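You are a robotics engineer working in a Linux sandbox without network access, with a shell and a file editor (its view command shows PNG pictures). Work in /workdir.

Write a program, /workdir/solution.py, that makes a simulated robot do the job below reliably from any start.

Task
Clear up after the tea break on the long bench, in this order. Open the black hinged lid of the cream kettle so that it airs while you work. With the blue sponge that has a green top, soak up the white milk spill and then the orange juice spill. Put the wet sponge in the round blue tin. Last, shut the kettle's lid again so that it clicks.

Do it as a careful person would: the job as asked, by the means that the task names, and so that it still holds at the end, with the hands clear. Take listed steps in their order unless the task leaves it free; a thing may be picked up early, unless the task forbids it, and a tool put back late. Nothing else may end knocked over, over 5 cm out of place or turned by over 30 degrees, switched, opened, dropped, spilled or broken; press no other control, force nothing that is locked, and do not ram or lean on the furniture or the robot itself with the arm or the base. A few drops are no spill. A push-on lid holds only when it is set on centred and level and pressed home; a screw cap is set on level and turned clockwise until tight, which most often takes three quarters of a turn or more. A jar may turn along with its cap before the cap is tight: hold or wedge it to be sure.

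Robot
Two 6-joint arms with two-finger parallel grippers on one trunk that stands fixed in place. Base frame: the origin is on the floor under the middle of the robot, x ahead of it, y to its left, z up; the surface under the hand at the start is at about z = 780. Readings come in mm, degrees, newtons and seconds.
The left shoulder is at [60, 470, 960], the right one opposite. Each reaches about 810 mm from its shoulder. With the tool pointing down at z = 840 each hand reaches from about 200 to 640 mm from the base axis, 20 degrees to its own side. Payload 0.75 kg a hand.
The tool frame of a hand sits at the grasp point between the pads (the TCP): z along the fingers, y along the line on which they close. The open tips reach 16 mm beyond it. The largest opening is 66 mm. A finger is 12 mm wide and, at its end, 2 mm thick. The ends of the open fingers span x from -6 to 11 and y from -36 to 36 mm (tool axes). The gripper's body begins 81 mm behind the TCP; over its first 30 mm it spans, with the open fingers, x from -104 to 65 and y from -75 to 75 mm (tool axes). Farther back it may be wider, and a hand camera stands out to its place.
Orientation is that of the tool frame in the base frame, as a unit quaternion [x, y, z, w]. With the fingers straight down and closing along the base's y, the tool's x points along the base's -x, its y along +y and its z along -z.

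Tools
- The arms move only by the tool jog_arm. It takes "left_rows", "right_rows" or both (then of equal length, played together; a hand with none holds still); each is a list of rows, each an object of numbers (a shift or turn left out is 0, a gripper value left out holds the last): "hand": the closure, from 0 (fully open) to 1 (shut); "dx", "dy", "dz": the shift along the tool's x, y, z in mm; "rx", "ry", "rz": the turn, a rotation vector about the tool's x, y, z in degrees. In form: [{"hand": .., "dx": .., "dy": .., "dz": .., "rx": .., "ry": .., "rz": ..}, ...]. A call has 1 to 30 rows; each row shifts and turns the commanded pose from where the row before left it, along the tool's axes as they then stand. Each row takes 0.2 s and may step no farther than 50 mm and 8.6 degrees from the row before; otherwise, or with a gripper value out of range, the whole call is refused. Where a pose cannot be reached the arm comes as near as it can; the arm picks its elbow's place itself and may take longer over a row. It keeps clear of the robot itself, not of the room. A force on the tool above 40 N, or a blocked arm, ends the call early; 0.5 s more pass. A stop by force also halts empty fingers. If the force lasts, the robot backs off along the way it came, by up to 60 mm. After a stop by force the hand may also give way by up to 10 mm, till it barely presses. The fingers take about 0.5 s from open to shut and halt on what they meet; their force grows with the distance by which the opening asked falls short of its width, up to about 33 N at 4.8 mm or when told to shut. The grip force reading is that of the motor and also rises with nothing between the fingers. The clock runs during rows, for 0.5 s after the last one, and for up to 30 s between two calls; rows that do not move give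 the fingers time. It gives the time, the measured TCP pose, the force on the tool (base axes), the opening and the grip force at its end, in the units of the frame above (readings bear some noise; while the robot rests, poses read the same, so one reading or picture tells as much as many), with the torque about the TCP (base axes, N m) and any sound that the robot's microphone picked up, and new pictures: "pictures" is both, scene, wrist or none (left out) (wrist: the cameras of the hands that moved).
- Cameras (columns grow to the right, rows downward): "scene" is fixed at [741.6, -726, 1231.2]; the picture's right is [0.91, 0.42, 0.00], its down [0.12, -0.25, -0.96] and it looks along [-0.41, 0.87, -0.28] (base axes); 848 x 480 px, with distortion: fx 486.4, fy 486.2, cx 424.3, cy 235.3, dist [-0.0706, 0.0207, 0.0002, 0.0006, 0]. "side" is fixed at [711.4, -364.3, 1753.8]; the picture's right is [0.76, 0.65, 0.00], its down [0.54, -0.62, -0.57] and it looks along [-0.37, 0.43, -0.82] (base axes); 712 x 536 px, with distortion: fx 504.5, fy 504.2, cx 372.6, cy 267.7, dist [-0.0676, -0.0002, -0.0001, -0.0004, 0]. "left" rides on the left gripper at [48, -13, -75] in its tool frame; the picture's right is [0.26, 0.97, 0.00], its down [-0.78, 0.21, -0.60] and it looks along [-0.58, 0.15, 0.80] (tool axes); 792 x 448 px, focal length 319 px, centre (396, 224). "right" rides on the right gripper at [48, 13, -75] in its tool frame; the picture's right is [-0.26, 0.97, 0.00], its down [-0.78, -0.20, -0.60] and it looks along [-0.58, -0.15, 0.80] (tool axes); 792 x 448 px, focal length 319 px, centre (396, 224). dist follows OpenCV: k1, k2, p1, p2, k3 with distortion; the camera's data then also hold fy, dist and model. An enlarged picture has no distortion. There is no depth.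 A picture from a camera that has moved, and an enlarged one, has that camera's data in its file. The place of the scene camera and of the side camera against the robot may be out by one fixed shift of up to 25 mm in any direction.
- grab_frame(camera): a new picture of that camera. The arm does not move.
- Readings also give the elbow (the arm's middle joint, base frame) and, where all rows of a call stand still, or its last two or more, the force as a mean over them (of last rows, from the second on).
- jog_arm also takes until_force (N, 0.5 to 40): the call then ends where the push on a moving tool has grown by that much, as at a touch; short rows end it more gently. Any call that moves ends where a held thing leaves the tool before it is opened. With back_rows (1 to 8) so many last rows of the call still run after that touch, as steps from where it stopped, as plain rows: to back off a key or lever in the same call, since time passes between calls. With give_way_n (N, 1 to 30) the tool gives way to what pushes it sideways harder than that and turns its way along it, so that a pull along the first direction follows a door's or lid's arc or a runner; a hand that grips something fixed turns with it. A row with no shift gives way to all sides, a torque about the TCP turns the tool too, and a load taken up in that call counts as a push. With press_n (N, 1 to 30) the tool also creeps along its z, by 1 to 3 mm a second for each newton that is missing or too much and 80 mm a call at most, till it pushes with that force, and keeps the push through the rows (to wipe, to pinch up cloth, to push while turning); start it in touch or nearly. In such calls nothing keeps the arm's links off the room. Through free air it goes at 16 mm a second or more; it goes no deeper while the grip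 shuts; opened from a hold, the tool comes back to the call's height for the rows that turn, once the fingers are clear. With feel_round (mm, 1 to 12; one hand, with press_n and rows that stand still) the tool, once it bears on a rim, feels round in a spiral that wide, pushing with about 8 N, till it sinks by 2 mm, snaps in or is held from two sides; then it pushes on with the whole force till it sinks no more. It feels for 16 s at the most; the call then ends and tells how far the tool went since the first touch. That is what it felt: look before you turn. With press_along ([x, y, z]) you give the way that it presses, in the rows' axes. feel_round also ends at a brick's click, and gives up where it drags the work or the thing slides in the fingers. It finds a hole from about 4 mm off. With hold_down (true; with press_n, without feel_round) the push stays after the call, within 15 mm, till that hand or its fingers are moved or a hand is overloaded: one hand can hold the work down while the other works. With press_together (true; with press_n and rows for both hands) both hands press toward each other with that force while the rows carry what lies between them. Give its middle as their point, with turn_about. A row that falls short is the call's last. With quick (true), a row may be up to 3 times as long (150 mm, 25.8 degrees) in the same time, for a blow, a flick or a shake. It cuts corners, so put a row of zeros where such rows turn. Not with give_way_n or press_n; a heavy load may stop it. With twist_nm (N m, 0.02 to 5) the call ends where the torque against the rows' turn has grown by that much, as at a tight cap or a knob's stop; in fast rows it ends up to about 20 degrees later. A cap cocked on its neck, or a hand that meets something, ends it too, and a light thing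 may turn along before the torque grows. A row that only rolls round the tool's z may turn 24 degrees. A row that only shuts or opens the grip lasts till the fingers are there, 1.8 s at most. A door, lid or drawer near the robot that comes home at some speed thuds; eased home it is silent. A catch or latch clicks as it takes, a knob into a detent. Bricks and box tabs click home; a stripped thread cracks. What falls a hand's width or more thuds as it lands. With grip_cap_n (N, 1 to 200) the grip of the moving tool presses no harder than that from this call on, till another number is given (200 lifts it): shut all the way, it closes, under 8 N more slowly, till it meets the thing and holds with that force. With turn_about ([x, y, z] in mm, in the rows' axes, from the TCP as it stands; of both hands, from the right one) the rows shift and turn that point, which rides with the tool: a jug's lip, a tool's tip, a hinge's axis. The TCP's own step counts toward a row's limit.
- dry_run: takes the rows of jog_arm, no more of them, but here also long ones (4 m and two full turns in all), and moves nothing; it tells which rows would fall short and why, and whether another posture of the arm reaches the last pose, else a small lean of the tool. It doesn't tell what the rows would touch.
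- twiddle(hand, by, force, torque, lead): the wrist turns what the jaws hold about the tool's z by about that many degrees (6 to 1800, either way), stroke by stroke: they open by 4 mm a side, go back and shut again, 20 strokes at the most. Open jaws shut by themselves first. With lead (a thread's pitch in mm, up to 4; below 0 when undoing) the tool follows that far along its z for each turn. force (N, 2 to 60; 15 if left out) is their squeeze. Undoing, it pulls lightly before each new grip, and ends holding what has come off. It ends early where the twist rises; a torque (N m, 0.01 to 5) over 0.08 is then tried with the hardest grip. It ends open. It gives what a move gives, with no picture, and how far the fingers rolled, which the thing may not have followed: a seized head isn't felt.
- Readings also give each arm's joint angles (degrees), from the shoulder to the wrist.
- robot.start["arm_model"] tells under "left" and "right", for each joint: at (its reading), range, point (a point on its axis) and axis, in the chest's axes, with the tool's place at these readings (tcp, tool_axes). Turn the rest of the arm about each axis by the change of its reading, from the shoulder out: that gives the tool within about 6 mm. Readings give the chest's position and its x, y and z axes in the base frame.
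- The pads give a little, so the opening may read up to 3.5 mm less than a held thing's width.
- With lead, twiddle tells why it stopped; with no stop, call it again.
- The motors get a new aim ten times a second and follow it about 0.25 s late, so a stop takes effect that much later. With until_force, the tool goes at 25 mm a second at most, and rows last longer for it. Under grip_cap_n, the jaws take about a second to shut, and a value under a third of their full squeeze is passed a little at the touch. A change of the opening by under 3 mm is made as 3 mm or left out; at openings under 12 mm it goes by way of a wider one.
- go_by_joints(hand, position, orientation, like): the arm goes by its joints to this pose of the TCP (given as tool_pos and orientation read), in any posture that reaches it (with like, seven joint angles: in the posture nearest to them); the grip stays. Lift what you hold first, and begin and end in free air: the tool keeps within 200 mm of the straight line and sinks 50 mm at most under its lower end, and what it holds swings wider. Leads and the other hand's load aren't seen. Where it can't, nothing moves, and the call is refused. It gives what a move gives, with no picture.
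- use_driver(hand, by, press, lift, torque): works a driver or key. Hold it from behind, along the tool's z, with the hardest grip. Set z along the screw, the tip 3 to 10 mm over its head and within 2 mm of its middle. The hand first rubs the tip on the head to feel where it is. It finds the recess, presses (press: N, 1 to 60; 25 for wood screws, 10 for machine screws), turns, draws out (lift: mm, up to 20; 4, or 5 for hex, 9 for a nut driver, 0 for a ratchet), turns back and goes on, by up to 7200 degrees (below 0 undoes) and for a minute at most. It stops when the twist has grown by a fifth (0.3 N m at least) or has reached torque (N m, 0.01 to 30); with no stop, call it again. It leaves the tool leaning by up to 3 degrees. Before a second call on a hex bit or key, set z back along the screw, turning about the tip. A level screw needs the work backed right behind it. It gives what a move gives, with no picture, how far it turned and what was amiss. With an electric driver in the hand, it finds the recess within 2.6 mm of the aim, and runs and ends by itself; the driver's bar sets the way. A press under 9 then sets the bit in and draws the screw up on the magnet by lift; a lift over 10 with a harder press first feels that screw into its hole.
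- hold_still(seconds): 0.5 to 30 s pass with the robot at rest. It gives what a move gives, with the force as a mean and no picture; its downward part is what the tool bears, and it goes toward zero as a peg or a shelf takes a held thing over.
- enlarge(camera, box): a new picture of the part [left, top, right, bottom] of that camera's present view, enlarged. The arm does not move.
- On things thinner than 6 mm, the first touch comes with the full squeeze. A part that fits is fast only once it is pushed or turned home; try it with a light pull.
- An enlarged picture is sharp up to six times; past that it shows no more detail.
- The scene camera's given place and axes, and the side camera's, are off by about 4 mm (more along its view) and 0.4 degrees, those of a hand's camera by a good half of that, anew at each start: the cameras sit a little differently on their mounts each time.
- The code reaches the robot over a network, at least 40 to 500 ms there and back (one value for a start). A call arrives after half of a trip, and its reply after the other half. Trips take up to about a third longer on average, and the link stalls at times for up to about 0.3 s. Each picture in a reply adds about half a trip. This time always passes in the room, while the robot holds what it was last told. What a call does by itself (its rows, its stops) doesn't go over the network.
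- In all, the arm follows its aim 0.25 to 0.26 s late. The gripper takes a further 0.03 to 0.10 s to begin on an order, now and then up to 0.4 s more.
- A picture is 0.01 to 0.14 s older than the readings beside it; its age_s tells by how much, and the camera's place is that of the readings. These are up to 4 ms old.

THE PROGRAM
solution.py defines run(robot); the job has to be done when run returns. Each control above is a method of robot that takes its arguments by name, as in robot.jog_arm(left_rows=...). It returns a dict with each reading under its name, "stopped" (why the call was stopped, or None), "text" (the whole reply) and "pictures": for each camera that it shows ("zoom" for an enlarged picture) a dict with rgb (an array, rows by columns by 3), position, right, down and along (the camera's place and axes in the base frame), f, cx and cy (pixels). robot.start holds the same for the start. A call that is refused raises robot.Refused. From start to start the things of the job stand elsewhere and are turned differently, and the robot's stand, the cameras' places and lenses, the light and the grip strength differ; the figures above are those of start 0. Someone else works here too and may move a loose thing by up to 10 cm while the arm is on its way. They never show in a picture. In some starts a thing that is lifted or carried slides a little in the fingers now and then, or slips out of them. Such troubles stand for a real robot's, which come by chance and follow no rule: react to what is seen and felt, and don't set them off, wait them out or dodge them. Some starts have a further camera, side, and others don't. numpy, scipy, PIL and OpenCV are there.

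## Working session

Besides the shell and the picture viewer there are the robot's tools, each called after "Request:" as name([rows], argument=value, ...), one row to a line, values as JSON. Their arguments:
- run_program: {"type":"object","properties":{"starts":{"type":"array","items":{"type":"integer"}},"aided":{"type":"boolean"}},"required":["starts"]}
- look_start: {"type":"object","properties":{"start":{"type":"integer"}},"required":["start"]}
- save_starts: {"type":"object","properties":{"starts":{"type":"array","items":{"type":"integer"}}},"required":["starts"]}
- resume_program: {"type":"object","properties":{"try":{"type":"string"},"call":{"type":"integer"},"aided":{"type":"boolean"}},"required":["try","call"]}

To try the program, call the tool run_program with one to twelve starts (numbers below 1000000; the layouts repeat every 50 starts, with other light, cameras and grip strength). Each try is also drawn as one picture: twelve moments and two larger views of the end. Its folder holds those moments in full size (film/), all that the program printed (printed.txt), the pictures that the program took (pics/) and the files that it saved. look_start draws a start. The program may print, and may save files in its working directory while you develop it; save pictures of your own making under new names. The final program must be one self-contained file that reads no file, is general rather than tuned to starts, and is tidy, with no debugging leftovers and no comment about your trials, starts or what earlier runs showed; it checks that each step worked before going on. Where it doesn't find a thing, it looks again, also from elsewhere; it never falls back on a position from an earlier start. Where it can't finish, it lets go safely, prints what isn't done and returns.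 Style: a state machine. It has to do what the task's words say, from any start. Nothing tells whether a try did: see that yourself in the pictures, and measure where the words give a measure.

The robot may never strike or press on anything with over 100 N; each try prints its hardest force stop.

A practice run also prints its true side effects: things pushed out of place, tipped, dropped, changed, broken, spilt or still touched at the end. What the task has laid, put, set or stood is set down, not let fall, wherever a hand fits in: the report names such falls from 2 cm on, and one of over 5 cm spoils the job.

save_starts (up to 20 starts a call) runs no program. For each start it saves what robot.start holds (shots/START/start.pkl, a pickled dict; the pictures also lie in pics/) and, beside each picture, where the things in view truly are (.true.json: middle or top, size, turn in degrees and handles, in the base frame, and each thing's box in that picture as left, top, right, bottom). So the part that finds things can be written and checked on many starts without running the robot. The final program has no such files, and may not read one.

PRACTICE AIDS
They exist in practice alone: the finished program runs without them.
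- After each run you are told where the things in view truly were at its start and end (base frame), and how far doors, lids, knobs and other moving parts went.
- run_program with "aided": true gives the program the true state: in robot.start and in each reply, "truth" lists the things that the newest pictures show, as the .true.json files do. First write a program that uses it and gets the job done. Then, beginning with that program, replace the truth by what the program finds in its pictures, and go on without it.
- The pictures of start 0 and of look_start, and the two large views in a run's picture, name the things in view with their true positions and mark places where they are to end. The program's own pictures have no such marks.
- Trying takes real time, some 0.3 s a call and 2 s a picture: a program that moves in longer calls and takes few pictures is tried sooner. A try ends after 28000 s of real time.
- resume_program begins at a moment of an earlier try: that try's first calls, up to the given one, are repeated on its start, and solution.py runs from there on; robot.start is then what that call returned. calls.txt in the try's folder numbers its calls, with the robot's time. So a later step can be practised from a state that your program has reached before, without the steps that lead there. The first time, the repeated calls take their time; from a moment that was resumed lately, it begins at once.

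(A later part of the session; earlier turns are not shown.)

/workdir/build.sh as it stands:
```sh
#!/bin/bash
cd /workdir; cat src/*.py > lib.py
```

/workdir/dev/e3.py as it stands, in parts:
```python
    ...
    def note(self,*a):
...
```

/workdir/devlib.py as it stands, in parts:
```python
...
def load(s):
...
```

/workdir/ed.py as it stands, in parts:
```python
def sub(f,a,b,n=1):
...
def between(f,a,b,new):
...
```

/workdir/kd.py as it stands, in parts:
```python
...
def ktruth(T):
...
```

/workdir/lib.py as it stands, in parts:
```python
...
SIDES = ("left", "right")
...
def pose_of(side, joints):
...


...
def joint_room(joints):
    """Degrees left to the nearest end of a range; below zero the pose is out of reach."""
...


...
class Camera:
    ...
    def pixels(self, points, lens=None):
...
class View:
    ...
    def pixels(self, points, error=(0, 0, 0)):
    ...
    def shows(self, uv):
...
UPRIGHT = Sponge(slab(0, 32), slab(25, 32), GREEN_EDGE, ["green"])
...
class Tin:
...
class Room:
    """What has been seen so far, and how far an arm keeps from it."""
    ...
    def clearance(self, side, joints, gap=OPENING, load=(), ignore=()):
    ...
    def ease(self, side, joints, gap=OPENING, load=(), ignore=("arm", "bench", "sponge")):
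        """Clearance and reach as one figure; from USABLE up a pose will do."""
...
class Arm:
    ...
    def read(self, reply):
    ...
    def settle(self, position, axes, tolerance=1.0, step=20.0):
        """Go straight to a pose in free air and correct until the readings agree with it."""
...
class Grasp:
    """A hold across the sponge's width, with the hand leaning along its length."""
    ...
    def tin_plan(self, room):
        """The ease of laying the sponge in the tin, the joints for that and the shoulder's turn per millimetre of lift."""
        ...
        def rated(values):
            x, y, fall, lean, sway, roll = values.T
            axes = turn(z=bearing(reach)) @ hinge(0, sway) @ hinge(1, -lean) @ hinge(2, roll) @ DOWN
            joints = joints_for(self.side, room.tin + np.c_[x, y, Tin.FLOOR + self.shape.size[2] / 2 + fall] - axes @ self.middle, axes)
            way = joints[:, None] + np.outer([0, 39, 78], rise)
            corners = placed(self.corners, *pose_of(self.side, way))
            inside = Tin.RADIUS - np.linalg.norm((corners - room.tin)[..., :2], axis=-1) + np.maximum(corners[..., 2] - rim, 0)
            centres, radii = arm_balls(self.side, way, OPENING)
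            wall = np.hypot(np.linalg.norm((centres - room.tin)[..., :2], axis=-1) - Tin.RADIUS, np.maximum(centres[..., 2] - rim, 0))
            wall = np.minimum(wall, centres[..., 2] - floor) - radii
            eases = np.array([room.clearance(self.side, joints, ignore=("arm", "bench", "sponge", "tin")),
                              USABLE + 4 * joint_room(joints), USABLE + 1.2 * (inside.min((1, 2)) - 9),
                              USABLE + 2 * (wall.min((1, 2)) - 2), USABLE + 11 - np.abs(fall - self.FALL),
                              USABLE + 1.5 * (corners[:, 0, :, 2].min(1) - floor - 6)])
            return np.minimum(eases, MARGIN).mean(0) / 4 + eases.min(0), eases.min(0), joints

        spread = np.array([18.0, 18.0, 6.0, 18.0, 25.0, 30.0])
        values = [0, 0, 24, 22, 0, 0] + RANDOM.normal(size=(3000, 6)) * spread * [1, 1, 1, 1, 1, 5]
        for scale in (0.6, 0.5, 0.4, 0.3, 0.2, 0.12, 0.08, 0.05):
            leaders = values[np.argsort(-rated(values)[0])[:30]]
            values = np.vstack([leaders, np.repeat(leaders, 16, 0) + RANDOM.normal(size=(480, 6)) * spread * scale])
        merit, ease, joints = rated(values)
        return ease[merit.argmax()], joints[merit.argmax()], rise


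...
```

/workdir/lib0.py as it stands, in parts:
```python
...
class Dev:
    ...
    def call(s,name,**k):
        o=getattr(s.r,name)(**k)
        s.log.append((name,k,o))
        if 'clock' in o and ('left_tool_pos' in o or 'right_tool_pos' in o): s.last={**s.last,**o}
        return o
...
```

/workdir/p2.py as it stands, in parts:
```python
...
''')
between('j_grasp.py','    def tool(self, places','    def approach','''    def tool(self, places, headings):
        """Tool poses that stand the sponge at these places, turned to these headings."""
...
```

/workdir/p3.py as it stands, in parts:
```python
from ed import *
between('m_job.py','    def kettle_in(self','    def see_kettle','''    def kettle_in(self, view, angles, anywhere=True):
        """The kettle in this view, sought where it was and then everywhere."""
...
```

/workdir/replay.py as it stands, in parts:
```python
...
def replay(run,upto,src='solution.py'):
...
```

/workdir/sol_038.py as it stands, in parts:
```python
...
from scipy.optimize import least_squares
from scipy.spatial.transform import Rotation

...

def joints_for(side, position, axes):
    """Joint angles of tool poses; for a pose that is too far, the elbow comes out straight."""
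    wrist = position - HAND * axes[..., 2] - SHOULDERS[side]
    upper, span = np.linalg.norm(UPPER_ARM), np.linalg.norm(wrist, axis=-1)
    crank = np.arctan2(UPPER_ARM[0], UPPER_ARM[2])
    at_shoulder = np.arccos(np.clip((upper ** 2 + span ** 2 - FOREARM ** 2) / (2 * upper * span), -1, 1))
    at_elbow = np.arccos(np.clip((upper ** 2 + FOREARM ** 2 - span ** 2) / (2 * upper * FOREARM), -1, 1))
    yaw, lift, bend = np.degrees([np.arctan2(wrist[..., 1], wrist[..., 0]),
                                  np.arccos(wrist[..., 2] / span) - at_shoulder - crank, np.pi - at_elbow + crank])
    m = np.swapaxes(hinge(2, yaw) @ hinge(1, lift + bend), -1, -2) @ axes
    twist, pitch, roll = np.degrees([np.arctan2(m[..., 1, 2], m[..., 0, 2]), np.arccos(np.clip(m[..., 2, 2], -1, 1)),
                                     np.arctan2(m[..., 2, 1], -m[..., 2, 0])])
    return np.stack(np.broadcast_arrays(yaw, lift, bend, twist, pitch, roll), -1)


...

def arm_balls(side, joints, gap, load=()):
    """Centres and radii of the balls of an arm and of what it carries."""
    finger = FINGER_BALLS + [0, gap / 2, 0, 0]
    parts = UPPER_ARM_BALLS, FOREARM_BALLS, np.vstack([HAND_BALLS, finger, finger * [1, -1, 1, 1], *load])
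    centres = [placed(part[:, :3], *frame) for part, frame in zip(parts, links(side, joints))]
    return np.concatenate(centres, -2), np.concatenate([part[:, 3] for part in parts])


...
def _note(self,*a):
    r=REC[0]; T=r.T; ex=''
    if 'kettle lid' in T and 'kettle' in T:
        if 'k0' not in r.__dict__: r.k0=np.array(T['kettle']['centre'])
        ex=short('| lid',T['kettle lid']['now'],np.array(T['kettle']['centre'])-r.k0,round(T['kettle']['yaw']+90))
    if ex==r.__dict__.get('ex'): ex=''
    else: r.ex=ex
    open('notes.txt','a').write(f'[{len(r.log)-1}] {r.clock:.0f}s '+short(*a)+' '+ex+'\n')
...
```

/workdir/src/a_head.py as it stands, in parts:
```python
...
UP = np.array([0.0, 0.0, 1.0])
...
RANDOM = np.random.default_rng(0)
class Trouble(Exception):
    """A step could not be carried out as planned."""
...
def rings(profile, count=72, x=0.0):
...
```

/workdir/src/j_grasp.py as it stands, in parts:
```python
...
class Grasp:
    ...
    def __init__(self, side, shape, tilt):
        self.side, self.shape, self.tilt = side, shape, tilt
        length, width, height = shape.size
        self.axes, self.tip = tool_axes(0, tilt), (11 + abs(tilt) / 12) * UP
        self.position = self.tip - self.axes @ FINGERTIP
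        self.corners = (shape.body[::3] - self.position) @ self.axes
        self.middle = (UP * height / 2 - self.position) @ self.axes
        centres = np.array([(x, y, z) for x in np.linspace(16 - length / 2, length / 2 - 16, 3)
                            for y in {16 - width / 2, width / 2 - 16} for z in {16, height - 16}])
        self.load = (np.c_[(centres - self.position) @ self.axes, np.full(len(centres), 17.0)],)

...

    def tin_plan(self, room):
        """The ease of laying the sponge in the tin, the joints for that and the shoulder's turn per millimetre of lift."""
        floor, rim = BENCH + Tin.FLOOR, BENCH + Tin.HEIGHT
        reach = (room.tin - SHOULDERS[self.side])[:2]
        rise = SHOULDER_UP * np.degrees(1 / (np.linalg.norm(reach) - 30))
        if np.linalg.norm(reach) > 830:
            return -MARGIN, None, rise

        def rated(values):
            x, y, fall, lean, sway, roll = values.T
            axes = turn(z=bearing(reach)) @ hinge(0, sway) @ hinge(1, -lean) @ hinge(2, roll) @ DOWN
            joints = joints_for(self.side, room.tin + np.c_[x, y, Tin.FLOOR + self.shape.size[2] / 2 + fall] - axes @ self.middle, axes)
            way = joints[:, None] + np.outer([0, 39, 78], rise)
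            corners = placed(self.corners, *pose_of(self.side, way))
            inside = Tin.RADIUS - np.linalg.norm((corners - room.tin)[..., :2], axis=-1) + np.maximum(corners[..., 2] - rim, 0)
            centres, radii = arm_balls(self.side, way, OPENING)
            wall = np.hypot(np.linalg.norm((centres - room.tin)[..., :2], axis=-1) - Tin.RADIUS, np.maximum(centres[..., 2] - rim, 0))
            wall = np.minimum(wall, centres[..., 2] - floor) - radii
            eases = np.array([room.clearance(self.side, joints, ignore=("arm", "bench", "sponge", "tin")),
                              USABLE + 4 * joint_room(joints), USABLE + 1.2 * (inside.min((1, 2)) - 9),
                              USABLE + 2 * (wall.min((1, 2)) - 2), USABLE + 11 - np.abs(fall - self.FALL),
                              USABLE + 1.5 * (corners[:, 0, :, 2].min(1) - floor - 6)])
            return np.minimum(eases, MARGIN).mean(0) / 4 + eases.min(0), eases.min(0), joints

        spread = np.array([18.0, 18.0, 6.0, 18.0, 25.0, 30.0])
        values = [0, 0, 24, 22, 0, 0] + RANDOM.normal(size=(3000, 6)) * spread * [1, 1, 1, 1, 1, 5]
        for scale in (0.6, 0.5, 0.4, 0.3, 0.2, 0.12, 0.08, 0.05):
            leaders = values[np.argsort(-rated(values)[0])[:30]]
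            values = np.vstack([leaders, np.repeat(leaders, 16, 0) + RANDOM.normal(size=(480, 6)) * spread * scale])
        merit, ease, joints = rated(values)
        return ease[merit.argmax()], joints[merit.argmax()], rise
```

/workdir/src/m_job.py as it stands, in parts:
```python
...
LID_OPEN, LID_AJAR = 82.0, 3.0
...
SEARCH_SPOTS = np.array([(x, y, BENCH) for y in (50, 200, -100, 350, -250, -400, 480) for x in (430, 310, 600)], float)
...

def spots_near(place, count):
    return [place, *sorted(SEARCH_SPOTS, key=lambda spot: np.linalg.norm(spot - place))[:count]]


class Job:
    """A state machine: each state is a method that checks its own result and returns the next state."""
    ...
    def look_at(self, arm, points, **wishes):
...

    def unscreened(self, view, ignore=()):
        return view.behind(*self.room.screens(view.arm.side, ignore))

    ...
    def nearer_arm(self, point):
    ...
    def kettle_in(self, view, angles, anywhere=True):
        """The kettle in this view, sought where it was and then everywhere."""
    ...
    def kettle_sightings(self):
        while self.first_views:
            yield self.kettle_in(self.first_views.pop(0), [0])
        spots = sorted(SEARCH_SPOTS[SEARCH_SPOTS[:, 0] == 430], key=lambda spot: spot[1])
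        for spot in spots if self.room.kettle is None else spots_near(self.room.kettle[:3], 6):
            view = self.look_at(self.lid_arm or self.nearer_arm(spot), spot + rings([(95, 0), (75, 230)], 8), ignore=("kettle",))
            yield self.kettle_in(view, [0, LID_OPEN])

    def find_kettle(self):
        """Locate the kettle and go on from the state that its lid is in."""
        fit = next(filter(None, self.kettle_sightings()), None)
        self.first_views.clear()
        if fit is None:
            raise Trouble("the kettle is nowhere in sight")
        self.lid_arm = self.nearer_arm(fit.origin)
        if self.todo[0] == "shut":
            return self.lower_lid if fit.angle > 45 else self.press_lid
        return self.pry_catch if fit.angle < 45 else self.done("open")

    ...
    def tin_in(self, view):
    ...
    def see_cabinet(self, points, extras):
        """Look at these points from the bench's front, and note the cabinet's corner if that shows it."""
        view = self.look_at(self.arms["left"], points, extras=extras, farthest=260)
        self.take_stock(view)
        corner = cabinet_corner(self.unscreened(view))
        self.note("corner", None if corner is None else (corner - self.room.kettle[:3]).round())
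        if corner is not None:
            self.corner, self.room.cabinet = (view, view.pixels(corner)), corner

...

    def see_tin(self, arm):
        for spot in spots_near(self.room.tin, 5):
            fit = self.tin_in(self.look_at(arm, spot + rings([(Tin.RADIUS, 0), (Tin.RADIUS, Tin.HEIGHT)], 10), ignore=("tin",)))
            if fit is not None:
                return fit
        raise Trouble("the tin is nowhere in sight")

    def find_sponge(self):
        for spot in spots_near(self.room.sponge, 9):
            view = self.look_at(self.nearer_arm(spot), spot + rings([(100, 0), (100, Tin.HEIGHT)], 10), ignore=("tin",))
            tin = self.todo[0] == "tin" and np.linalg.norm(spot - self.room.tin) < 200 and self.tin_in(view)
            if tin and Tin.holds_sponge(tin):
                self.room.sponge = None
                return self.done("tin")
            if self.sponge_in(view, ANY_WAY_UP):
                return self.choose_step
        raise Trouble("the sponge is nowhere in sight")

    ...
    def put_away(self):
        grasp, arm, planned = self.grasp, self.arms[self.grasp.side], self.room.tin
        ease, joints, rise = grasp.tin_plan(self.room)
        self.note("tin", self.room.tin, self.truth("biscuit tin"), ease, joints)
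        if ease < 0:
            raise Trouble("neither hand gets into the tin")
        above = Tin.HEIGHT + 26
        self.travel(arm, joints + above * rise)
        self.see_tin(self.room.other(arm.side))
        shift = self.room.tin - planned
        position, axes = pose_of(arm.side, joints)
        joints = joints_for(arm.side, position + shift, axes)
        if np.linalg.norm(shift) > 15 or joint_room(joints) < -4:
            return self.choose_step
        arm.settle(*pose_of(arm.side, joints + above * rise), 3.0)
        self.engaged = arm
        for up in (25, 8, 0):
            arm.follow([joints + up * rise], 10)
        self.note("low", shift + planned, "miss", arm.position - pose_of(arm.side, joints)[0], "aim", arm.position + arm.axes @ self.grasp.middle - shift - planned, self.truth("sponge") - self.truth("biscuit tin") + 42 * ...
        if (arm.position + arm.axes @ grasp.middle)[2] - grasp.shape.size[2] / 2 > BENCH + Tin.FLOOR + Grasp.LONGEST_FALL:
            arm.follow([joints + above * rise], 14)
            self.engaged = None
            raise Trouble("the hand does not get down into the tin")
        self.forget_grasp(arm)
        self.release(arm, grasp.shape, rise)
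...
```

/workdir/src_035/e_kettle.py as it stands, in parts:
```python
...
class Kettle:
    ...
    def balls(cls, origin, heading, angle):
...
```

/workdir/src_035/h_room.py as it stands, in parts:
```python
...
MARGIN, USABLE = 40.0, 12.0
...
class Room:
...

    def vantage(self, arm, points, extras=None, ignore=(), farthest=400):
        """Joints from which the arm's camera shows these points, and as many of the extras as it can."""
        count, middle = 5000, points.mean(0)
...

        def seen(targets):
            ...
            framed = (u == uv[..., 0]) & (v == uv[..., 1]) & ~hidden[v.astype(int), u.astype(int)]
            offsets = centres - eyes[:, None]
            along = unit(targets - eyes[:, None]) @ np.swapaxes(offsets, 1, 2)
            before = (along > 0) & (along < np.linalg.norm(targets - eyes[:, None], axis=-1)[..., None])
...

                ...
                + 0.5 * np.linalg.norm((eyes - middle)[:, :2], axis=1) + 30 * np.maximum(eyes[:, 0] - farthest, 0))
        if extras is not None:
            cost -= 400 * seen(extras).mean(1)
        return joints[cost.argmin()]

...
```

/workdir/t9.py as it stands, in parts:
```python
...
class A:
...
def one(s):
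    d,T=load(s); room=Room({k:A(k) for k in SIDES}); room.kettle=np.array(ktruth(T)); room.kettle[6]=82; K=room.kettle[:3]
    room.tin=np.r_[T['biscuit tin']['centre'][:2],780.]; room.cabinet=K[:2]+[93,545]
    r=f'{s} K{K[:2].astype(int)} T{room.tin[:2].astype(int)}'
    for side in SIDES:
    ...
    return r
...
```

View /workdir/v/a.png

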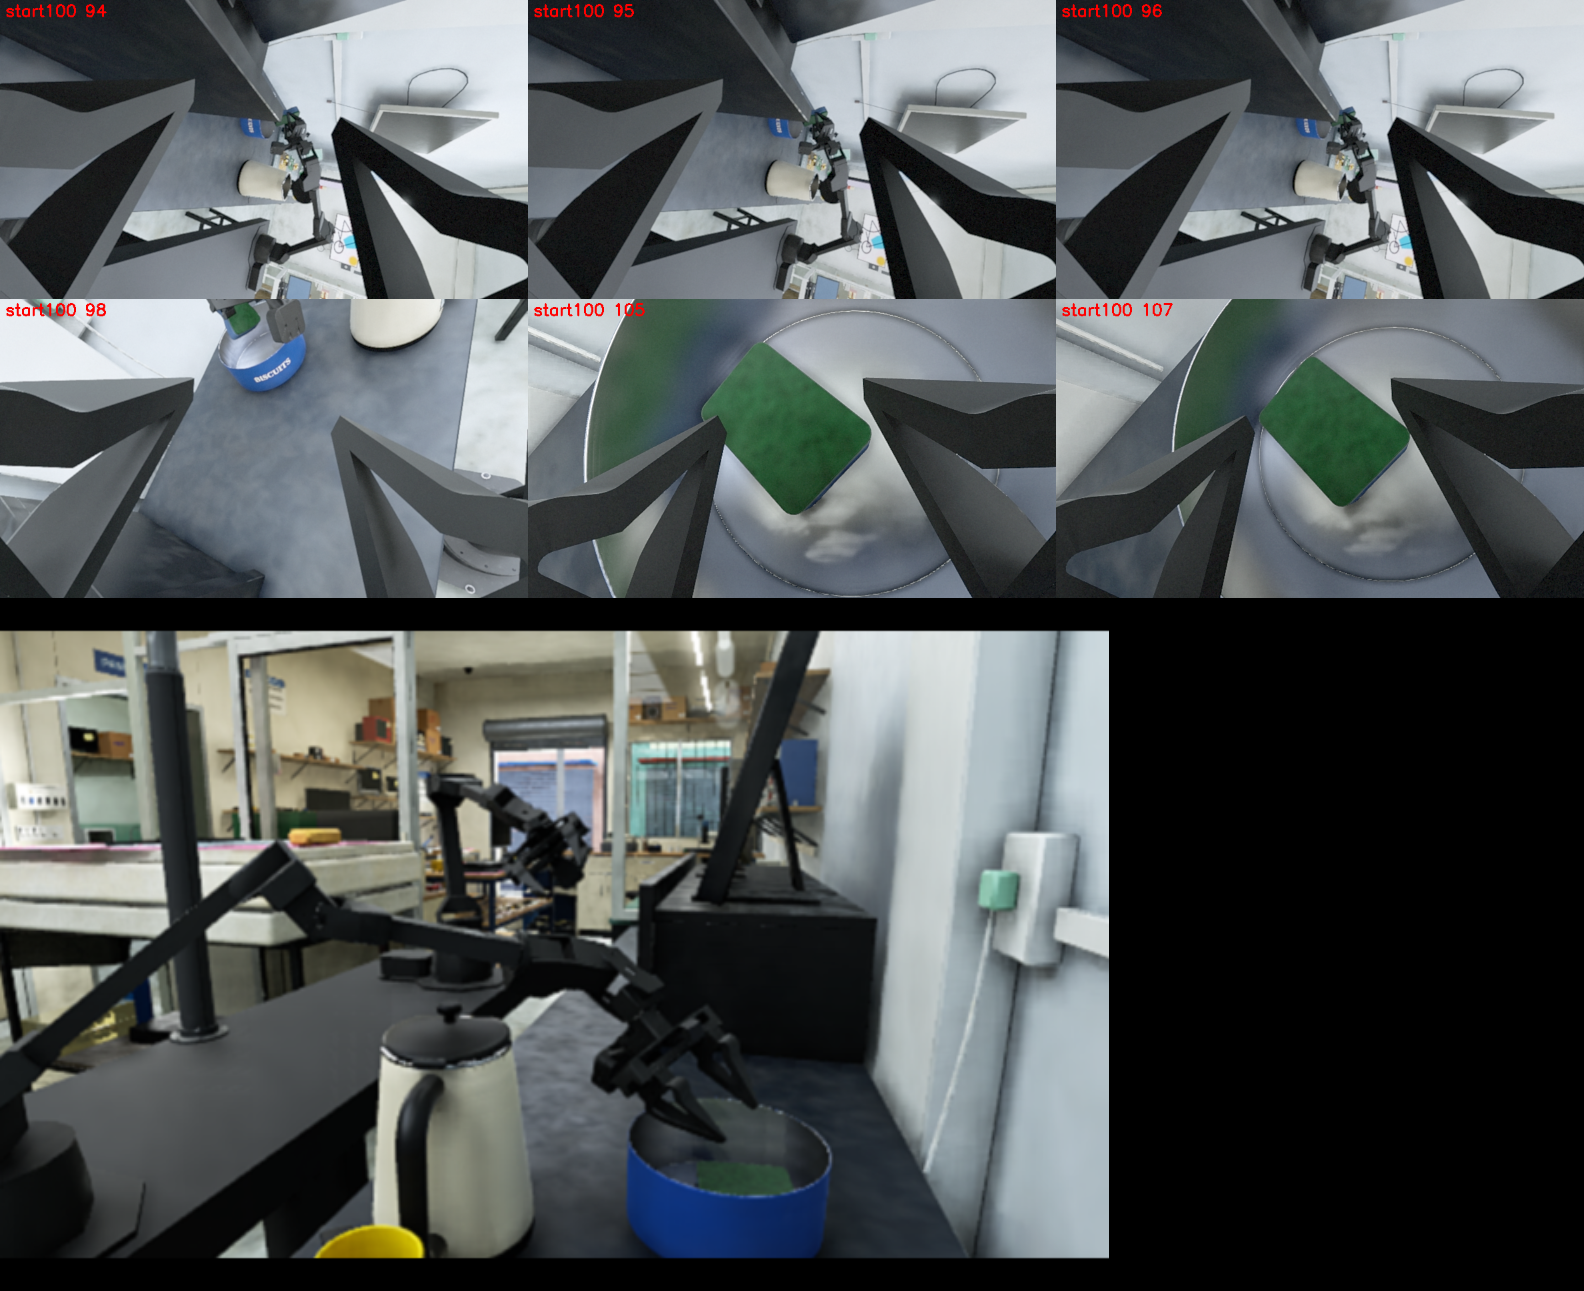

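```bash
cd /workdir && export OMP_NUM_THREADS=1 && sed -n 60,101p src/e_kettle.py; cat > t54.py <<'EOF'
from replay import *
import numpy as np
np.set_printoptions(precision=1,suppress=True,linewidth=200)
ns,job,log=replay('038_start100',99,'sol_038.py')
g=type('N',(),ns); arm=job.arms['right']; print('offsets',arm.offsets,job.arms['left'].offsets,'kettle',job.room.kettle,'tin',job.room.tin)
T={}
for e in log[:100]:
    tr=e[2].get('truth'); tr=tr.get('things',tr) if isinstance(tr,dict) else tr
    T.update({t['name']:t for t in tr or []})
k=T['kettle']; h=k['yaw']+180; c=np.array(k['centre'],float)+ns['turn'](z=h)@[28,0,0]; c[2]=780; print('true',c,h,T['kettle lid'])
for i in range(99,111):
    o=log[i][2]; q=ns['joints_for']('right',np.array(o['right_tool_pos']),ns['Rotation'].from_quat(o['right_orientation']).as_matrix())
    tr=o.get('truth'); tr=tr.get('things',tr) if isinstance(tr,dict) else tr; L=[t['now'] for t in tr or [] if t['name']=='kettle lid']
    r=''
    for off,(K,H) in ((arm.offsets,(job.room.kettle[:3],job.room.kettle[3])),(0,(c,h))):
        C,R=ns['arm_balls']('right',q+off,66); B,Br=ns['Kettle'].balls(K,H,82); d=np.linalg.norm(C[:,None]-B,axis=-1)-R[:,None]-Br; a,b=np.unravel_index(d.argmin(),d.shape)
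        r+=f' | gap {d.min():.1f} armball {a} {C[a]} kball {b}/{len(B)} {B[b]}'
    print(i,L,r)
EOF
python t54.py
```

```text
            parts.append((cls.posed(points, True, -fit.angle)[keep], normals[keep], np.zeros(3), True))
        return joined(parts)

    @classmethod
    def balls(cls, origin, heading, angle):
        centres = np.vstack([cls.BODY_BALLS[:, :3], cls.posed(cls.LID_BALLS[:, :3], True, angle)])
        return placed(centres, origin, turn(z=heading)), np.r_[cls.BODY_BALLS[:, 3], cls.LID_BALLS[:, 3]]

    @classmethod
    def search(cls, view, angles):
        """The best fit anywhere on the bench: a dark top on a bright body on a dark ground."""
        flank = np.vstack([arc(radius, z, 55, 5) for radius, z in ((76, 30), (69, 85), (64, 140), (60, 180))])
        patches = (flank, view.bright), (arc(93, 0, 90, 10), ~view.bright), (rings([(22, 203), (44, 203)], 9), ~view.bright)
        places = bench_grid(10.0)
        errors = [(x, y, 0) for x in (-4, 0, 4) for y in (-4, 0, 4)]
        scores = np.array([view.likeness(places, patches, error) for error in errors])
        states = []
        for i in peaks(places, scores.max(0), 60.0, 3):
            states += [[*places[i], heading, *errors[scores[:, i].argmax()][:2], angle]
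                       for heading in range(0, 360, 30) for angle in angles]
        return best_fit(view, cls, states)

    @classmethod
    def near(cls, view, state, angles, believed):
        """The best fit near this state. From above the open mouth looks much like the shut lid, so belief counts too."""
        rough = [best_fit(view, cls, scattered([*state, angle], 14)) for angle in angles]
        fits = [best_fit(view, cls, scattered(fit.state, 12, 0.5), 2.0) for fit in rough]
        return max(fits, key=lambda fit: fit.match + 0.07 * (abs(fit.angle - believed) < 45))

    @classmethod
    def knob_pose(cls, angle, back=0.0):
        """The grip on the knob, closing along the hinge; the hand leans over as the lid rises."""
        axes = tool_axes(180, -min(65.0, 10 + 0.7 * angle))
        return cls.posed(cls.KNOB, True, angle)[0] - (8 + back) * axes[:, 2], axes

    @classmethod
    def spout_pose(cls, facing, back=0.0, lever=0.0):
        """Fingertips in the spout, under the lid's front edge; `lever` rocks them over the spout's lip."""
        axes = turn(y=22) @ tool_axes(facing, 8)
        position = np.array([43.5, 0.0, 186.0]) - axes @ FINGERTIP - back * axes[:, 2]
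        lip = np.array([69.0, 0.0, cls.RIM])
        return lip + turn(y=lever) @ (position - lip) + [lever / 4.5, 0, 0], turn(y=lever) @ axes
offsets [ 0.  -0.4  0.8  1.2 -2.   3.7] [ 0.   0.2  0.   0.9  0.4 -0.1] kettle [ 383.2 -252.6  780.    91.8    0.     0.    81.3] tin [ 640.8 -162.6  780. ]
true [ 380. -256.  780.] 92.0 {'name': 'kettle lid', 'centre': [382.0, -306.0, 1036.0], 'handles': [[383.0, -327.0, 1056.0]], 'moves': 'turns', 'axis': [1.0, 0.04, 0.0], 'pivot': [382.0, -314.0, 979.0], 'now': 82.0, 'shut_open': [0.0, 82.0]}
99 [82.0]  | gap 22.9 armball 6 [ 315.1 -283.5 1111.4] kball 21/35 [ 348.  -302.  1066.2] | gap 21.1 armball 6 [ 316.1 -282.7 1109.8] kball 21/35 [ 345.  -305.5 1066.2]
100 [82.0]  | gap -1.0 armball 6 [ 327.9 -273.4 1068.9] kball 21/35 [ 348.  -302.  1066.2] | gap 0.6 armball 6 [ 328.7 -272.8 1067.1] kball 21/35 [ 345.  -305.5 1066.2]
101 [78.5]  | gap 2.9 armball 6 [ 328.1 -268.9 1061.9] kball 21/35 [ 348.  -302.  1066.2] | gap 4.7 armball 5 [ 306.1 -293.  1070.5] kball 22/35 [ 336.  -308.5 1047.6]
102 [69.8]  | gap 0.4 armball 6 [ 331.2 -270.3 1055.7] kball 22/35 [ 339.  -304.9 1047.6] | gap -0.8 armball 5 [ 309.1 -294.1 1065.1] kball 22/35 [ 336.  -308.5 1047.6]
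103 [69.8]  | gap 0.3 armball 6 [ 331.4 -270.2 1055. ] kball 22/35 [ 339.  -304.9 1047.6] | gap -1.3 armball 5 [ 309.4 -294.  1064.4] kball 22/35 [ 336.  -308.5 1047.6]
104 [68.2]  | gap -1.6 armball 6 [ 331.5 -272.5 1059.6] kball 21/35 [ 348.  -302.  1066.2] | gap 0.1 armball 5 [ 309.2 -296.3 1068.5] kball 22/35 [ 336.  -308.5 1047.6]
105 [68.0]  | gap -1.9 armball 6 [ 331.4 -272.8 1060.2] kball 21/35 [ 348.  -302.  1066.2] | gap 0.5 armball 5 [ 309.1 -296.6 1069.1] kball 22/35 [ 336.  -308.5 1047.6]
106 [43.8]  | gap 0.3 armball 6 [ 327.3 -272.4 1070.2] kball 21/35 [ 348.  -302.  1066.2] | gap 1.8 armball 6 [ 328.1 -271.8 1068.4] kball 21/35 [ 345.  -305.5 1066.2]
107 [43.4]  | gap 0.3 armball 6 [ 327.3 -272.4 1070.2] kball 21/35 [ 348.  -302.  1066.2] | gap 1.9 armball 6 [ 328.1 -271.7 1068.4] kball 21/35 [ 345.  -305.5 1066.2]
108 [2.9]  | gap 1.2 armball 6 [ 325.4 -276.4 1080.8] kball 21/35 [ 348.  -302.  1066.2] | gap 1.5 armball 6 [ 326.2 -275.7 1079.1] kball 21/35 [ 345.  -305.5 1066.2]
109 [2.9]  | gap 1.1 armball 6 [ 325.5 -276.3 1080.8] kball 21/35 [ 348.  -302.  1066.2] | gap 1.5 armball 6 [ 326.3 -275.6 1079. ] kball 21/35 [ 345.  -305.5 1066.2]
110 [2.9]  | gap 23.8 armball 6 [ 314.4 -283.1 1112. ] kball 21/35 [ 348.  -302.  1066.2] | gap 22.0 armball 6 [ 315.4 -282.3 1110.4] kball 21/35 [ 345.  -305.5 1066.2]
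```

```bash
cd /workdir && export OMP_NUM_THREADS=1 && ./build.sh && head -12 t9.py && cat > t55.py <<'EOF'
exec(open('t9.py').read().split('def one')[0])
import inspect,textwrap,sys
src=textwrap.dedent(inspect.getsource(Grasp.tin_plan))
src=src.replace("eases.min(0), joints","eases, joints").replace("return ease[merit.argmax()], joints[merit.argmax()], rise","return ease[:,merit.argmax()], joints[merit.argmax()], values[merit.argmax()]").replace('3000','12000').replace('[:30]','[:80]').replace('480','1280').replace("0.08, 0.05)","0.08, 0.05,.05,.03)")
exec(src); Grasp.plan2=tin_plan
def one(a):
    s,side,tl=a
    d,T=load(s); room=Room({k:A(k) for k in SIDES}); room.kettle=np.array(ktruth(T)); room.kettle[6]=82; K=room.kettle[:3]
    room.tin=np.r_[T['biscuit tin']['centre'][:2],780.]; room.cabinet=K[:2]+[93,545]
    g=Grasp(side,UPRIGHT,tl); e0=g.tin_plan(room)[0]; e,q,v=g.plan2(room)
    return f'{s} {side[0]} {tl} now {e0:.1f} best {e} q {q} v {v}' if q is not None else None
print('\n'.join(filter(None,Pool(2).map(one,[(s,side,tl) for s in (0,21,28) for side in SIDES for tl in (0,15,30,40,-20,-35)]))))
EOF
time python t55.py
```

```text
from kd import *
import time,sys
from multiprocessing import Pool
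class A:
    def __init__(s,side): s.side=side; s.joints=np.array([0.,-20,85,0,115,0]); s.gap=66; s.load=(); s.bumps=0
    def balls(s): return arm_balls(s.side,s.joints,66)
def one(s):
    d,T=load(s); room=Room({k:A(k) for k in SIDES}); room.kettle=np.array(ktruth(T)); room.kettle[6]=82; K=room.kettle[:3]
    room.tin=np.r_[T['biscuit tin']['centre'][:2],780.]; room.cabinet=K[:2]+[93,545]
    r=f'{s} K{K[:2].astype(int)} T{room.tin[:2].astype(int)}'
    for side in SIDES:
        r+=f' |{side[0]} '
0 r 0 now 9.2 best [10.5 13.  49.1 10.8 10.2 10.3] q [14.9 64.8 35.3 44.2 68.9 95. ] v [   0.6   -2.7   31.8   21.9   39.  -112.2]
0 r 15 now 7.3 best [ 7.6 12.6 57.6 22.2  7.4  7.4] q [15.3 64.8 35.  45.6 68.3 95.8] v [   1.1    5.6   34.6   22.7   40.3 -112.6]
0 r 30 now 6.6 best [ 7.2 86.1  7.   7.5  7.  54.1] q [ 17.9  46.5  64.5  30.3  48.3 -60.1] v [-18.7 -36.9  35.   26.6  20.1  39.2]
0 r 40 now 7.6 best [ 8.9 22.1 61.4 14.3  7.9  7.9] q [14.4 62.5 41.9 51.8 64.4 91.2] v [   1.5    6.4   34.1   25.6   44.1 -112.6]
0 r -20 now 11.1 best [11.9 14.2 48.5 12.3 11.8 21.2] q [14.7 64.5 37.4 47.4 67.8 95.2] v [  -1.     2.9   30.2   22.6   41.5 -113.9]
0 r -35 now 10.9 best [12.  12.6 44.7 12.5 11.6 36.6] q [14.6 64.8 36.6 47.7 68.6 95.3] v [  -1.5    4.6   30.4   22.3   42.1 -113.6]
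21 l 0 now 8.1 best [83.2 10.  56.9 10.1  9.4  9.4] q [ -40.    65.5   35.9  -10.    31.2 -168.1] v [  0.1  -0.9  32.6  47.7  -6.1 173.1]
21 l 15 now 6.7 best [89.6 13.4 60.   8.8  7.2  7.3] q [ -39.7   64.7   36.2  -11.4   33.  -166.5] v [ -2.5   1.1  34.8  46.5  -7.2 172. ]
21 l 30 now 7.0 best [89.1 13.3 11.5  7.3  7.3 50. ] q [-41.5  64.7  29.7  -3.3  50.8   2.4] v [-32.1  14.6  34.7  34.8  -3.2  -2.1]
21 l 40 now 7.9 best [83.1 17.4 68.5  9.1  8.   8. ] q [-43.3  63.7  39.6  13.6  27.9 160.6] v [   1.3   -1.5   34.    49.3    7.6 -168.1]
21 l -20 now 8.0 best [84.3 10.1 50.5 10.7 10.7 21.5] q [ -40.2   65.5   35.7   -8.1   32.  -167.7] v [  1.2  -0.7  31.3  47.1  -4.9 171.9]
21 l -35 now 9.3 best [83.3 10.7 47.5 10.6 11.8 35.8] q [-42.8  65.3  36.2   9.3  31.5 167.3] v [  1.9  -1.5  30.2  47.3   5.6 187.9]
21 r 0 now 3.5 best [ 3.6 19.4 20.9  3.5  3.2 23. ] q [ 47.9  63.2  34.6 -34.7  57.4  59.2] v [-30.6  -4.1  38.8  30.9 -27.7 -44.9]
21 r 15 now 4.7 best [ 6.8  6.2  5.3  5.3  5.4 32.8] q [ 48.1  66.4  27.3 -28.6  59.3  54.4] v [ -34.9   15.8   36.6   31.5  -22.6 -402.2]
21 r 30 now 2.6 best [ 4.  22.8 25.8  4.3  4.   4.2] q [  48.    62.3   40.1  -46.3   56.5 -123.5] v [-12.7 -28.3  38.   30.6 -37.6 141.7]
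21 r 40 now 2.8 best [ 5.9 14.2  7.3  6.   6.  55.4] q [ 48.1  64.4  30.6 -31.8  63.8  60.5] v [-38.   -8.9  36.   26.6 -26.7 311.8]
21 r -20 now 5.5 best [ 6.6 16.9  9.   6.3  6.  10. ] q [ 48.3  63.8  31.4 -28.8  62.2  56.4] v [-47.2   2.2  36.   27.5 -23.3 -43.7]
21 r -35 now 4.0 best [ 6.  57.2 21.   6.2  5.9  7.2] q [ 46.8  53.7  52.4 -31.2  45.5  52.5] v [ -47.1   -7.9   36.1   33.6  -20.5 -393.7]
28 r 0 now 6.7 best [ 6.3 20.3 43.1  7.2  6.4 18.7] q [  36.6   62.9   36.4  -24.4   46.9 -141.9] v [ -10.5   -2.8   35.6   36.4  -17.8 -207.2]
28 r 15 now 7.7 best [ 6.9 21.8 42.3  7.8  6.8  7.1] q [  36.9   62.6   37.3  -28.3   47.5 -142.9] v [ -8.7 -10.7  35.2  35.9 -21.2 154.9]
28 r 30 now 6.2 best [10.8 18.2  9.3  8.7  8.6 46.7] q [ 37.5  63.5  32.4 -25.6  58.9  41.1] v [-30.3 -21.   33.4  28.2 -21.3 -31.8]
28 r 40 now 6.3 best [ 8.9 16.9 12.5  9.   7.8 46.4] q [ 37.1  63.8  31.2 -23.6  58.7  36.9] v [-28.2 -17.7  34.2  28.8 -19.6 -28.4]
28 r -20 now 6.9 best [ 7.2 19.  29.6  8.1  7.2 30.8] q [  36.8   63.2   35.5  -19.1   45.3 -135.4] v [-12.9  13.8  34.8  37.8 -12.7 145.7]
28 r -35 now 6.5 best [ 7.7 22.3 21.5  8.7  7.7 43. ] q [  37.    62.4   37.4  -31.7   51.6 -147.2] v [ -8.7 -25.6  34.3  32.5 -25.2 159.2]
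real	0m36.802s
user	0m44.692s
sys	0m14.886s
```

```bash
cd /workdir && export OMP_NUM_THREADS=1 && cat > p4.py <<'EOF'
from ed import *
sub('j_grasp.py','''    def tin_plan(self, room):
        """The ease of laying the sponge in the tin, the joints for that and the shoulder's turn per millimetre of lift."""''','''    def tin_plan(self, room, afresh=True):
        """The ease of laying the sponge in the tin, the joints for that and the shoulder's turn per millimetre of lift.
        The search goes on from the last plan, and with `afresh` also tries other ways in."""''')
sub('j_grasp.py','''room.clearance(self.side, joints, ignore=("arm", "bench", "sponge", "tin")),''','''room.clearance(self.side, way[:, :2], ignore=("arm", "bench", "sponge", "tin")).min(1) - 7,''')
between('j_grasp.py','''        values = [0, 0, 24, 22, 0, 0] + RANDOM''','''        merit, ease, joints = rated(values)''','''        values = [0, 0, 24, 22, 0, 0] + RANDOM.normal(size=(3000 * afresh, 6)) * spread * [1, 1, 1, 1, 1, 5]
        values = np.vstack([values, self.tin_values])
        for scale in (0.6, 0.5, 0.4, 0.3, 0.2) * afresh + (0.12, 0.1, 0.08, 0.05):
            leaders = values[np.argsort(-rated(values)[0])[:30]]
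            values = np.vstack([leaders, leaders[np.arange(480) % len(leaders)] + RANDOM.normal(size=(480, 6)) * spread * scale])
''')
sub('j_grasp.py','''        return ease[merit.argmax()], joints[merit.argmax()], rise''','''        self.tin_values = values[merit.argmax()]
        return ease[merit.argmax()], joints[merit.argmax()], rise''')
sub('j_grasp.py','''        self.load = (np.c_''','''        self.tin_values = np.zeros((0, 6))
        self.load = (np.c_''')
EOF
cat ed.py; PYTHONPATH=. python p4.py; sed -n '/def tin_plan/,$p' src/j_grasp.py; ./build.sh; time python t46.py
```

```text
def sub(f,a,b,n=1):
    f='/workdir/src/'+f; s=open(f).read(); assert s.count(a)>=1,(f,a); open(f,'w').write(s.replace(a,b,n))
def between(f,a,b,new):
    f='/workdir/src/'+f; s=open(f).read(); i=s.index(a); j=s.index(b,i); open(f,'w').write(s[:i]+new+s[j:])
    def tin_plan(self, room, afresh=True):
        """The ease of laying the sponge in the tin, the joints for that and the shoulder's turn per millimetre of lift.
        The search goes on from the last plan, and with `afresh` also tries other ways in."""
        floor, rim = BENCH + Tin.FLOOR, BENCH + Tin.HEIGHT
        reach = (room.tin - SHOULDERS[self.side])[:2]
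        rise = SHOULDER_UP * np.degrees(1 / (np.linalg.norm(reach) - 30))
        if np.linalg.norm(reach) > 830:
            return -MARGIN, None, rise

        def rated(values):
            x, y, fall, lean, sway, roll = values.T
            axes = turn(z=bearing(reach)) @ hinge(0, sway) @ hinge(1, -lean) @ hinge(2, roll) @ DOWN
            joints = joints_for(self.side, room.tin + np.c_[x, y, Tin.FLOOR + self.shape.size[2] / 2 + fall] - axes @ self.middle, axes)
            way = joints[:, None] + np.outer([0, 39, 78], rise)
            corners = placed(self.corners, *pose_of(self.side, way))
            inside = Tin.RADIUS - np.linalg.norm((corners - room.tin)[..., :2], axis=-1) + np.maximum(corners[..., 2] - rim, 0)
            centres, radii = arm_balls(self.side, way, OPENING)
            wall = np.hypot(np.linalg.norm((centres - room.tin)[..., :2], axis=-1) - Tin.RADIUS, np.maximum(centres[..., 2] - rim, 0))
            wall = np.minimum(wall, centres[..., 2] - floor) - radii
            eases = np.array([room.clearance(self.side, way[:, :2], ignore=("arm", "bench", "sponge", "tin")).min(1) - 7,
                              USABLE + 4 * joint_room(joints), USABLE + 1.2 * (inside.min((1, 2)) - 9),
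                              USABLE + 2 * (wall.min((1, 2)) - 2), USABLE + 11 - np.abs(fall - self.FALL),
                              USABLE + 1.5 * (corners[:, 0, :, 2].min(1) - floor - 6)])
            return np.minimum(eases, MARGIN).mean(0) / 4 + eases.min(0), eases.min(0), joints

        spread = np.array([18.0, 18.0, 6.0, 18.0, 25.0, 30.0])
        values = [0, 0, 24, 22, 0, 0] + RANDOM.normal(size=(3000 * afresh, 6)) * spread * [1, 1, 1, 1, 1, 5]
        values = np.vstack([values, self.tin_values])
        for scale in (0.6, 0.5, 0.4, 0.3, 0.2) * afresh + (0.12, 0.1, 0.08, 0.05):
            leaders = values[np.argsort(-rated(values)[0])[:30]]
            values = np.vstack([leaders, leaders[np.arange(480) % len(leaders)] + RANDOM.normal(size=(480, 6)) * spread * scale])
        merit, ease, joints = rated(values)
        self.tin_values = values[merit.argmax()]
        return ease[merit.argmax()], joints[merit.argmax()], rise
0 T[ 645 -167] |l . . . . . .  |r 5/36 5/34 4/37 6/35 5/36 6/35 
1 T[577 -79] |l 5/36 6/35 6/35 7/34 7/34 8/33  |r 9/32 9/32 10/31 10/31 7/33 8/33 
2 T[ 615 -114] |l . . . 3/38 . 3/38  |r 16/25 16/25 17/24 18/20 21/20 22/18 
3 T[590 -89] |l . 3/38 . . 3/38 4/35  |r 14/27 15/26 16/24 15/26 19/21 20/21 
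4 T[ 649 -141] |l . . . . . .  |r 11/29 9/32 6/35 7/34 15/26 15/26 
5 T[575 -58] |l 10/31 7/34 8/33 9/32 13/28 14/27  |r 14/27 14/27 15/26 15/26 18/22 20/21 
6 T[ 563 -264] |l . . . . . .  |r 16/25 16/25 16/25 17/24 19/22 19/22 
7 T[575 -21] |l 13/28 14/27 16/25 14/27 20/21 22/18  |r 9/32 6/35 7/34 7/34 11/30 12/29 
8 T[ 573 -204] |l . . . . . .  |r 19/22 19/22 18/23 18/23 22/19 22/19 
9 T[583 -22] |l 12/29 9/32 16/25 14/27 18/23 20/21  |r 10/31 7/34 6/35 7/34 11/30 11/30 
10 T[ 597 -167] |l . . . . . .  |r 16/25 14/27 15/26 16/25 18/22 19/21 
11 T[ 582 -288] |l . . . . . .  |r 17/24 18/23 18/23 18/20 18/23 17/24 
12 T[ 543 -211] |l . . . . . .  |r 15/26 17/24 18/23 19/22 17/24 17/24 
13 T[ 571 -159] |l . . . . . 3/38  |r 10/31 10/31 11/30 11/30 10/31 9/31 
14 T[ 636 -227] |l . . . . . .  |r 22/19 22/19 22/19 22/18 22/19 22/19 
15 T[588 -98] |l . . 3/38 3/38 . 4/37  |r 9/32 8/33 9/32 9/32 9/32 8/33 
16 T[593  17] |l 15/26 15/26 16/24 17/24 21/20 22/19  |r . . 3/37 . . 3/37 
17 T[ 585 -298] |l . . . . . .  |r 19/22 20/21 21/20 21/20 20/21 17/24 
18 T[ 570 -163] |l . . . . . .  |r 10/31 10/31 11/30 11/29 9/32 11/30 
19 T[587 -96] |l . . 3/38 . 4/37 3/38  |r 8/33 8/33 9/32 10/31 9/32 7/33 
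20 T[ 636 -104] |l . . . . . .  |r 8/31 6/34 6/35 7/33 9/32 10/31 
21 T[622 -26] |l 9/32 7/34 7/34 7/34 8/33 9/32  |r . . . 3/38 . 4/37 
22 T[ 606 -103] |l . . . . . .  |r 8/33 6/34 6/35 7/34 9/32 9/32 
23 T[ 595 -111] |l . . . 3/37 . .  |r 20/21 21/20 22/18 22/18 22/18 22/19 
24 T[ 617 -155] |l . . . . . .  |r 12/29 14/27 16/25 15/26 14/27 15/25 
25 T[ 572 -179] |l . . . . . .  |r 18/23 19/21 19/21 19/22 22/19 22/19 
26 T[ 613 -152] |l . . . . . .  |r 11/30 14/27 17/24 13/28 14/27 15/26 
27 T[ 605 -241] |l . . . . . .  |r 13/28 13/28 14/27 14/27 16/25 16/24 
28 T[681 -94] |l . . . . . .  |r 5/36 4/37 6/35 7/34 6/35 4/37 
29 T[596 -54] |l 8/33 7/34 7/34 7/34 9/32 6/35  |r 13/28 12/29 16/23 14/27 18/23 19/22 
30 T[ 682 -306] |l . . . . . .  |r 12/29 11/30 12/29 11/30 16/25 16/23 
31 T[ 584 -235] |l . . . . . .  |r 19/21 21/20 22/18 21/20 21/20 20/21 
32 T[580 -14] |l 13/28 14/27 16/25 14/27 20/21 22/19  |r 9/32 7/34 9/32 7/34 10/31 11/30 
33 T[ 645 -217] |l . . . . . .  |r 8/33 7/34 10/31 10/31 7/33 8/33 
34 T[ 546 -136] |l . 3/38 . 3/38 . .  |r 14/27 14/27 14/27 15/26 14/27 15/26 
35 T[ 583 -135] |l . . . . . .  |r 8/33 9/32 10/31 10/30 8/32 9/32 
36 T[544 -79] |l 10/31 7/34 8/33 7/34 15/26 15/25  |r 14/27 13/28 14/27 14/27 16/25 17/24 
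37 T[530 -92] |l 11/30 8/33 6/35 9/32 14/26 14/27  |r 16/25 15/26 16/25 16/25 19/22 20/21 
38 T[ 642 -280] |l . . . . . .  |r 10/31 9/32 12/29 9/32 9/32 8/31 
39 T[ 584 -158] |l . . . . . .  |r 9/32 9/32 9/32 9/32 9/32 9/32 
real	2m38.641s
user	3m52.533s
sys	0m59.515s
```

```bash
cd /workdir && export OMP_NUM_THREADS=1 && cat > p4.py <<'EOF'
from ed import *
sub('j_grasp.py','''            eases = np.array([room.clearance(self.side, way[:, :2], ignore=("arm", "bench", "sponge", "tin")).min(1) - 7,
                              USABLE + 4 * joint_room(joints), USABLE + 1.2 * (inside.min((1, 2)) - 9),
                              USABLE + 2 * (wall.min((1, 2)) - 2), USABLE + 11 - np.abs(fall - self.FALL),
                              USABLE + 1.5 * (corners[:, 0, :, 2].min(1) - floor - 6)])
''','''            clear = room.clearance(self.side, way[:, :2], ignore=("arm", "bench", "sponge", "tin"))
            eases = USABLE + np.array([2 * (clear.min(1) - 15), 4 * joint_room(joints), 1.2 * (inside.min((1, 2)) - 9),
                                       2 * (wall.min((1, 2)) - 2), 11 - np.abs(fall - self.FALL),
                                       1.5 * (corners[:, 0, :, 2].min(1) - floor - 6)])
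''')
between('m_job.py','''        shift = self.room.tin - planned''','''        arm.settle(*pose_of(arm.side, joints + above * rise), 3.0)''','''        ease, joints, rise = grasp.tin_plan(self.room, afresh=False)
        if ease < 0 or np.linalg.norm(self.room.tin - planned) > 15:
            return self.choose_step
''')
sub('m_job.py','''self.note("low", shift + planned, "miss", arm.position - pose_of(arm.side, joints)[0], "aim", arm.position + arm.axes @ self.grasp.middle - shift - planned,''','''self.note("low", ease, self.room.tin, "miss", arm.position - pose_of(arm.side, joints)[0], "aim", arm.position + arm.axes @ self.grasp.middle - self.room.tin,''')
# vantage: cabinet as a screen, and a fresh standpoint on a second look
sub('h_room.py','''    def vantage(self, arm, points, extras=None, ignore=(), farthest=400):
        """Joints from which the arm's camera shows these points, and as many of the extras as it can."""''','''    def vantage(self, arm, points, extras=None, ignore=(), farthest=400, elsewhere=False):
        """Joints from which the arm's camera shows these points, and as many of the extras as it can."""''')
sub('h_room.py','''            offsets = centres - eyes[:, None]
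''','''            if self.cabinet is not None and "cabinet" not in ignore:
                share = (self.cabinet[0] - eyes[:, :1]) / np.maximum(targets[:, 0] - eyes[:, :1], 1)
                framed &= (share > 1) | (eyes[:, 1:2] + share * (targets[:, 1] - eyes[:, 1:2]) < self.cabinet[1] - 15)
            offsets = centres - eyes[:, None]
''')
sub('h_room.py','''        if extras is not None:
''','''        if elsewhere:
            cost += 4 * np.maximum(120 - np.linalg.norm(position - arm.position, axis=1), 0)
        if extras is not None:
''')
sub('m_job.py','''points, extras=extras, farthest=260)''','''points, extras=extras, ignore=("cabinet",), farthest=260)''')
sub('m_job.py','''def spots_near(place, count):
    return [place, *sorted(SEARCH_SPOTS, key=lambda spot: np.linalg.norm(spot - place))[:count]]


''','')
sub('m_job.py','''    def unscreened(self''','''    def views_round(self, place, outline, count, ignore, arm=None):
        """Views of a thing's last place and then, each from a new standpoint, of the spots nearest to it."""
        spots = sorted(SEARCH_SPOTS, key=lambda spot: np.linalg.norm(spot - place))[:count]
        for i, spot in enumerate([place, place, *spots]):
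            yield self.look_at(arm or self.nearer_arm(spot), spot + rings(outline, 10), ignore=ignore, elsewhere=i > 0)

    def unscreened(self''')
between('m_job.py','''        spots = sorted(SEARCH_SPOTS[SEARCH_SPOTS[:, 0] == 430]''','''    def find_kettle''','''        place = SEARCH_SPOTS[0] if self.room.kettle is None else self.room.kettle[:3]
        for view in self.views_round(place, [(95, 0), (75, 230)], 14, ("kettle",), self.lid_arm):
            yield self.kettle_in(view, [0, LID_OPEN])

''')
between('m_job.py','''    def see_tin(self, arm):''','''            if tin and Tin.holds_sponge''','''    def see_tin(self, arm):
        views = self.views_round(self.room.tin, [(Tin.RADIUS, 0), (Tin.RADIUS, Tin.HEIGHT)], 5, ("tin",), arm)
        if not any(map(self.tin_in, views)):
            raise Trouble("the tin is nowhere in sight")

    def find_sponge(self):
        for view in self.views_round(self.room.sponge, [(100, 0), (100, Tin.HEIGHT)], 9, ("tin",)):
            tin = self.todo[0] == "tin" and view.shows(view.pixels(self.room.tin + Tin.HEIGHT * UP)) and self.tin_in(view)
''')
EOF
PYTHONPATH=. python p4.py; grep -n "spots_near" src/*; sed -n '/def kettle_sightings/,/def find_kettle/p;/def see_tin/,/the work with/p' src/m_job.py; ./mk.sh d2; python smoke.py 2>&1 | tail -5
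```

```text
    def kettle_sightings(self):
        while self.first_views:
            yield self.kettle_in(self.first_views.pop(0), [0])
        place = SEARCH_SPOTS[0] if self.room.kettle is None else self.room.kettle[:3]
        for view in self.views_round(place, [(95, 0), (75, 230)], 14, ("kettle",), self.lid_arm):
            yield self.kettle_in(view, [0, LID_OPEN])

    def find_kettle(self):
    def see_tin(self, arm):
        views = self.views_round(self.room.tin, [(Tin.RADIUS, 0), (Tin.RADIUS, Tin.HEIGHT)], 5, ("tin",), arm)
        if not any(map(self.tin_in, views)):
            raise Trouble("the tin is nowhere in sight")

    def find_sponge(self):
        for view in self.views_round(self.room.sponge, [(100, 0), (100, Tin.HEIGHT)], 9, ("tin",)):
            tin = self.todo[0] == "tin" and view.shows(view.pixels(self.room.tin + Tin.HEIGHT * UP)) and self.tin_in(view)
            if tin and Tin.holds_sponge(tin):
                self.room.sponge = None
                return self.done("tin")
            if self.sponge_in(view, ANY_WAY_UP):
                return self.choose_step
        raise Trouble("the sponge is nowhere in sight")

    # ------------------------------------------------------------ the work with the sponge
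Traceback (most recent call last):
  File "/workdir/smoke.py", line 3, in <module>
    log=pickle.load(open(sys.argv[1]+'/log.pkl','rb'))
                         ~~~~~~~~^^^
IndexError: list index out of range
```

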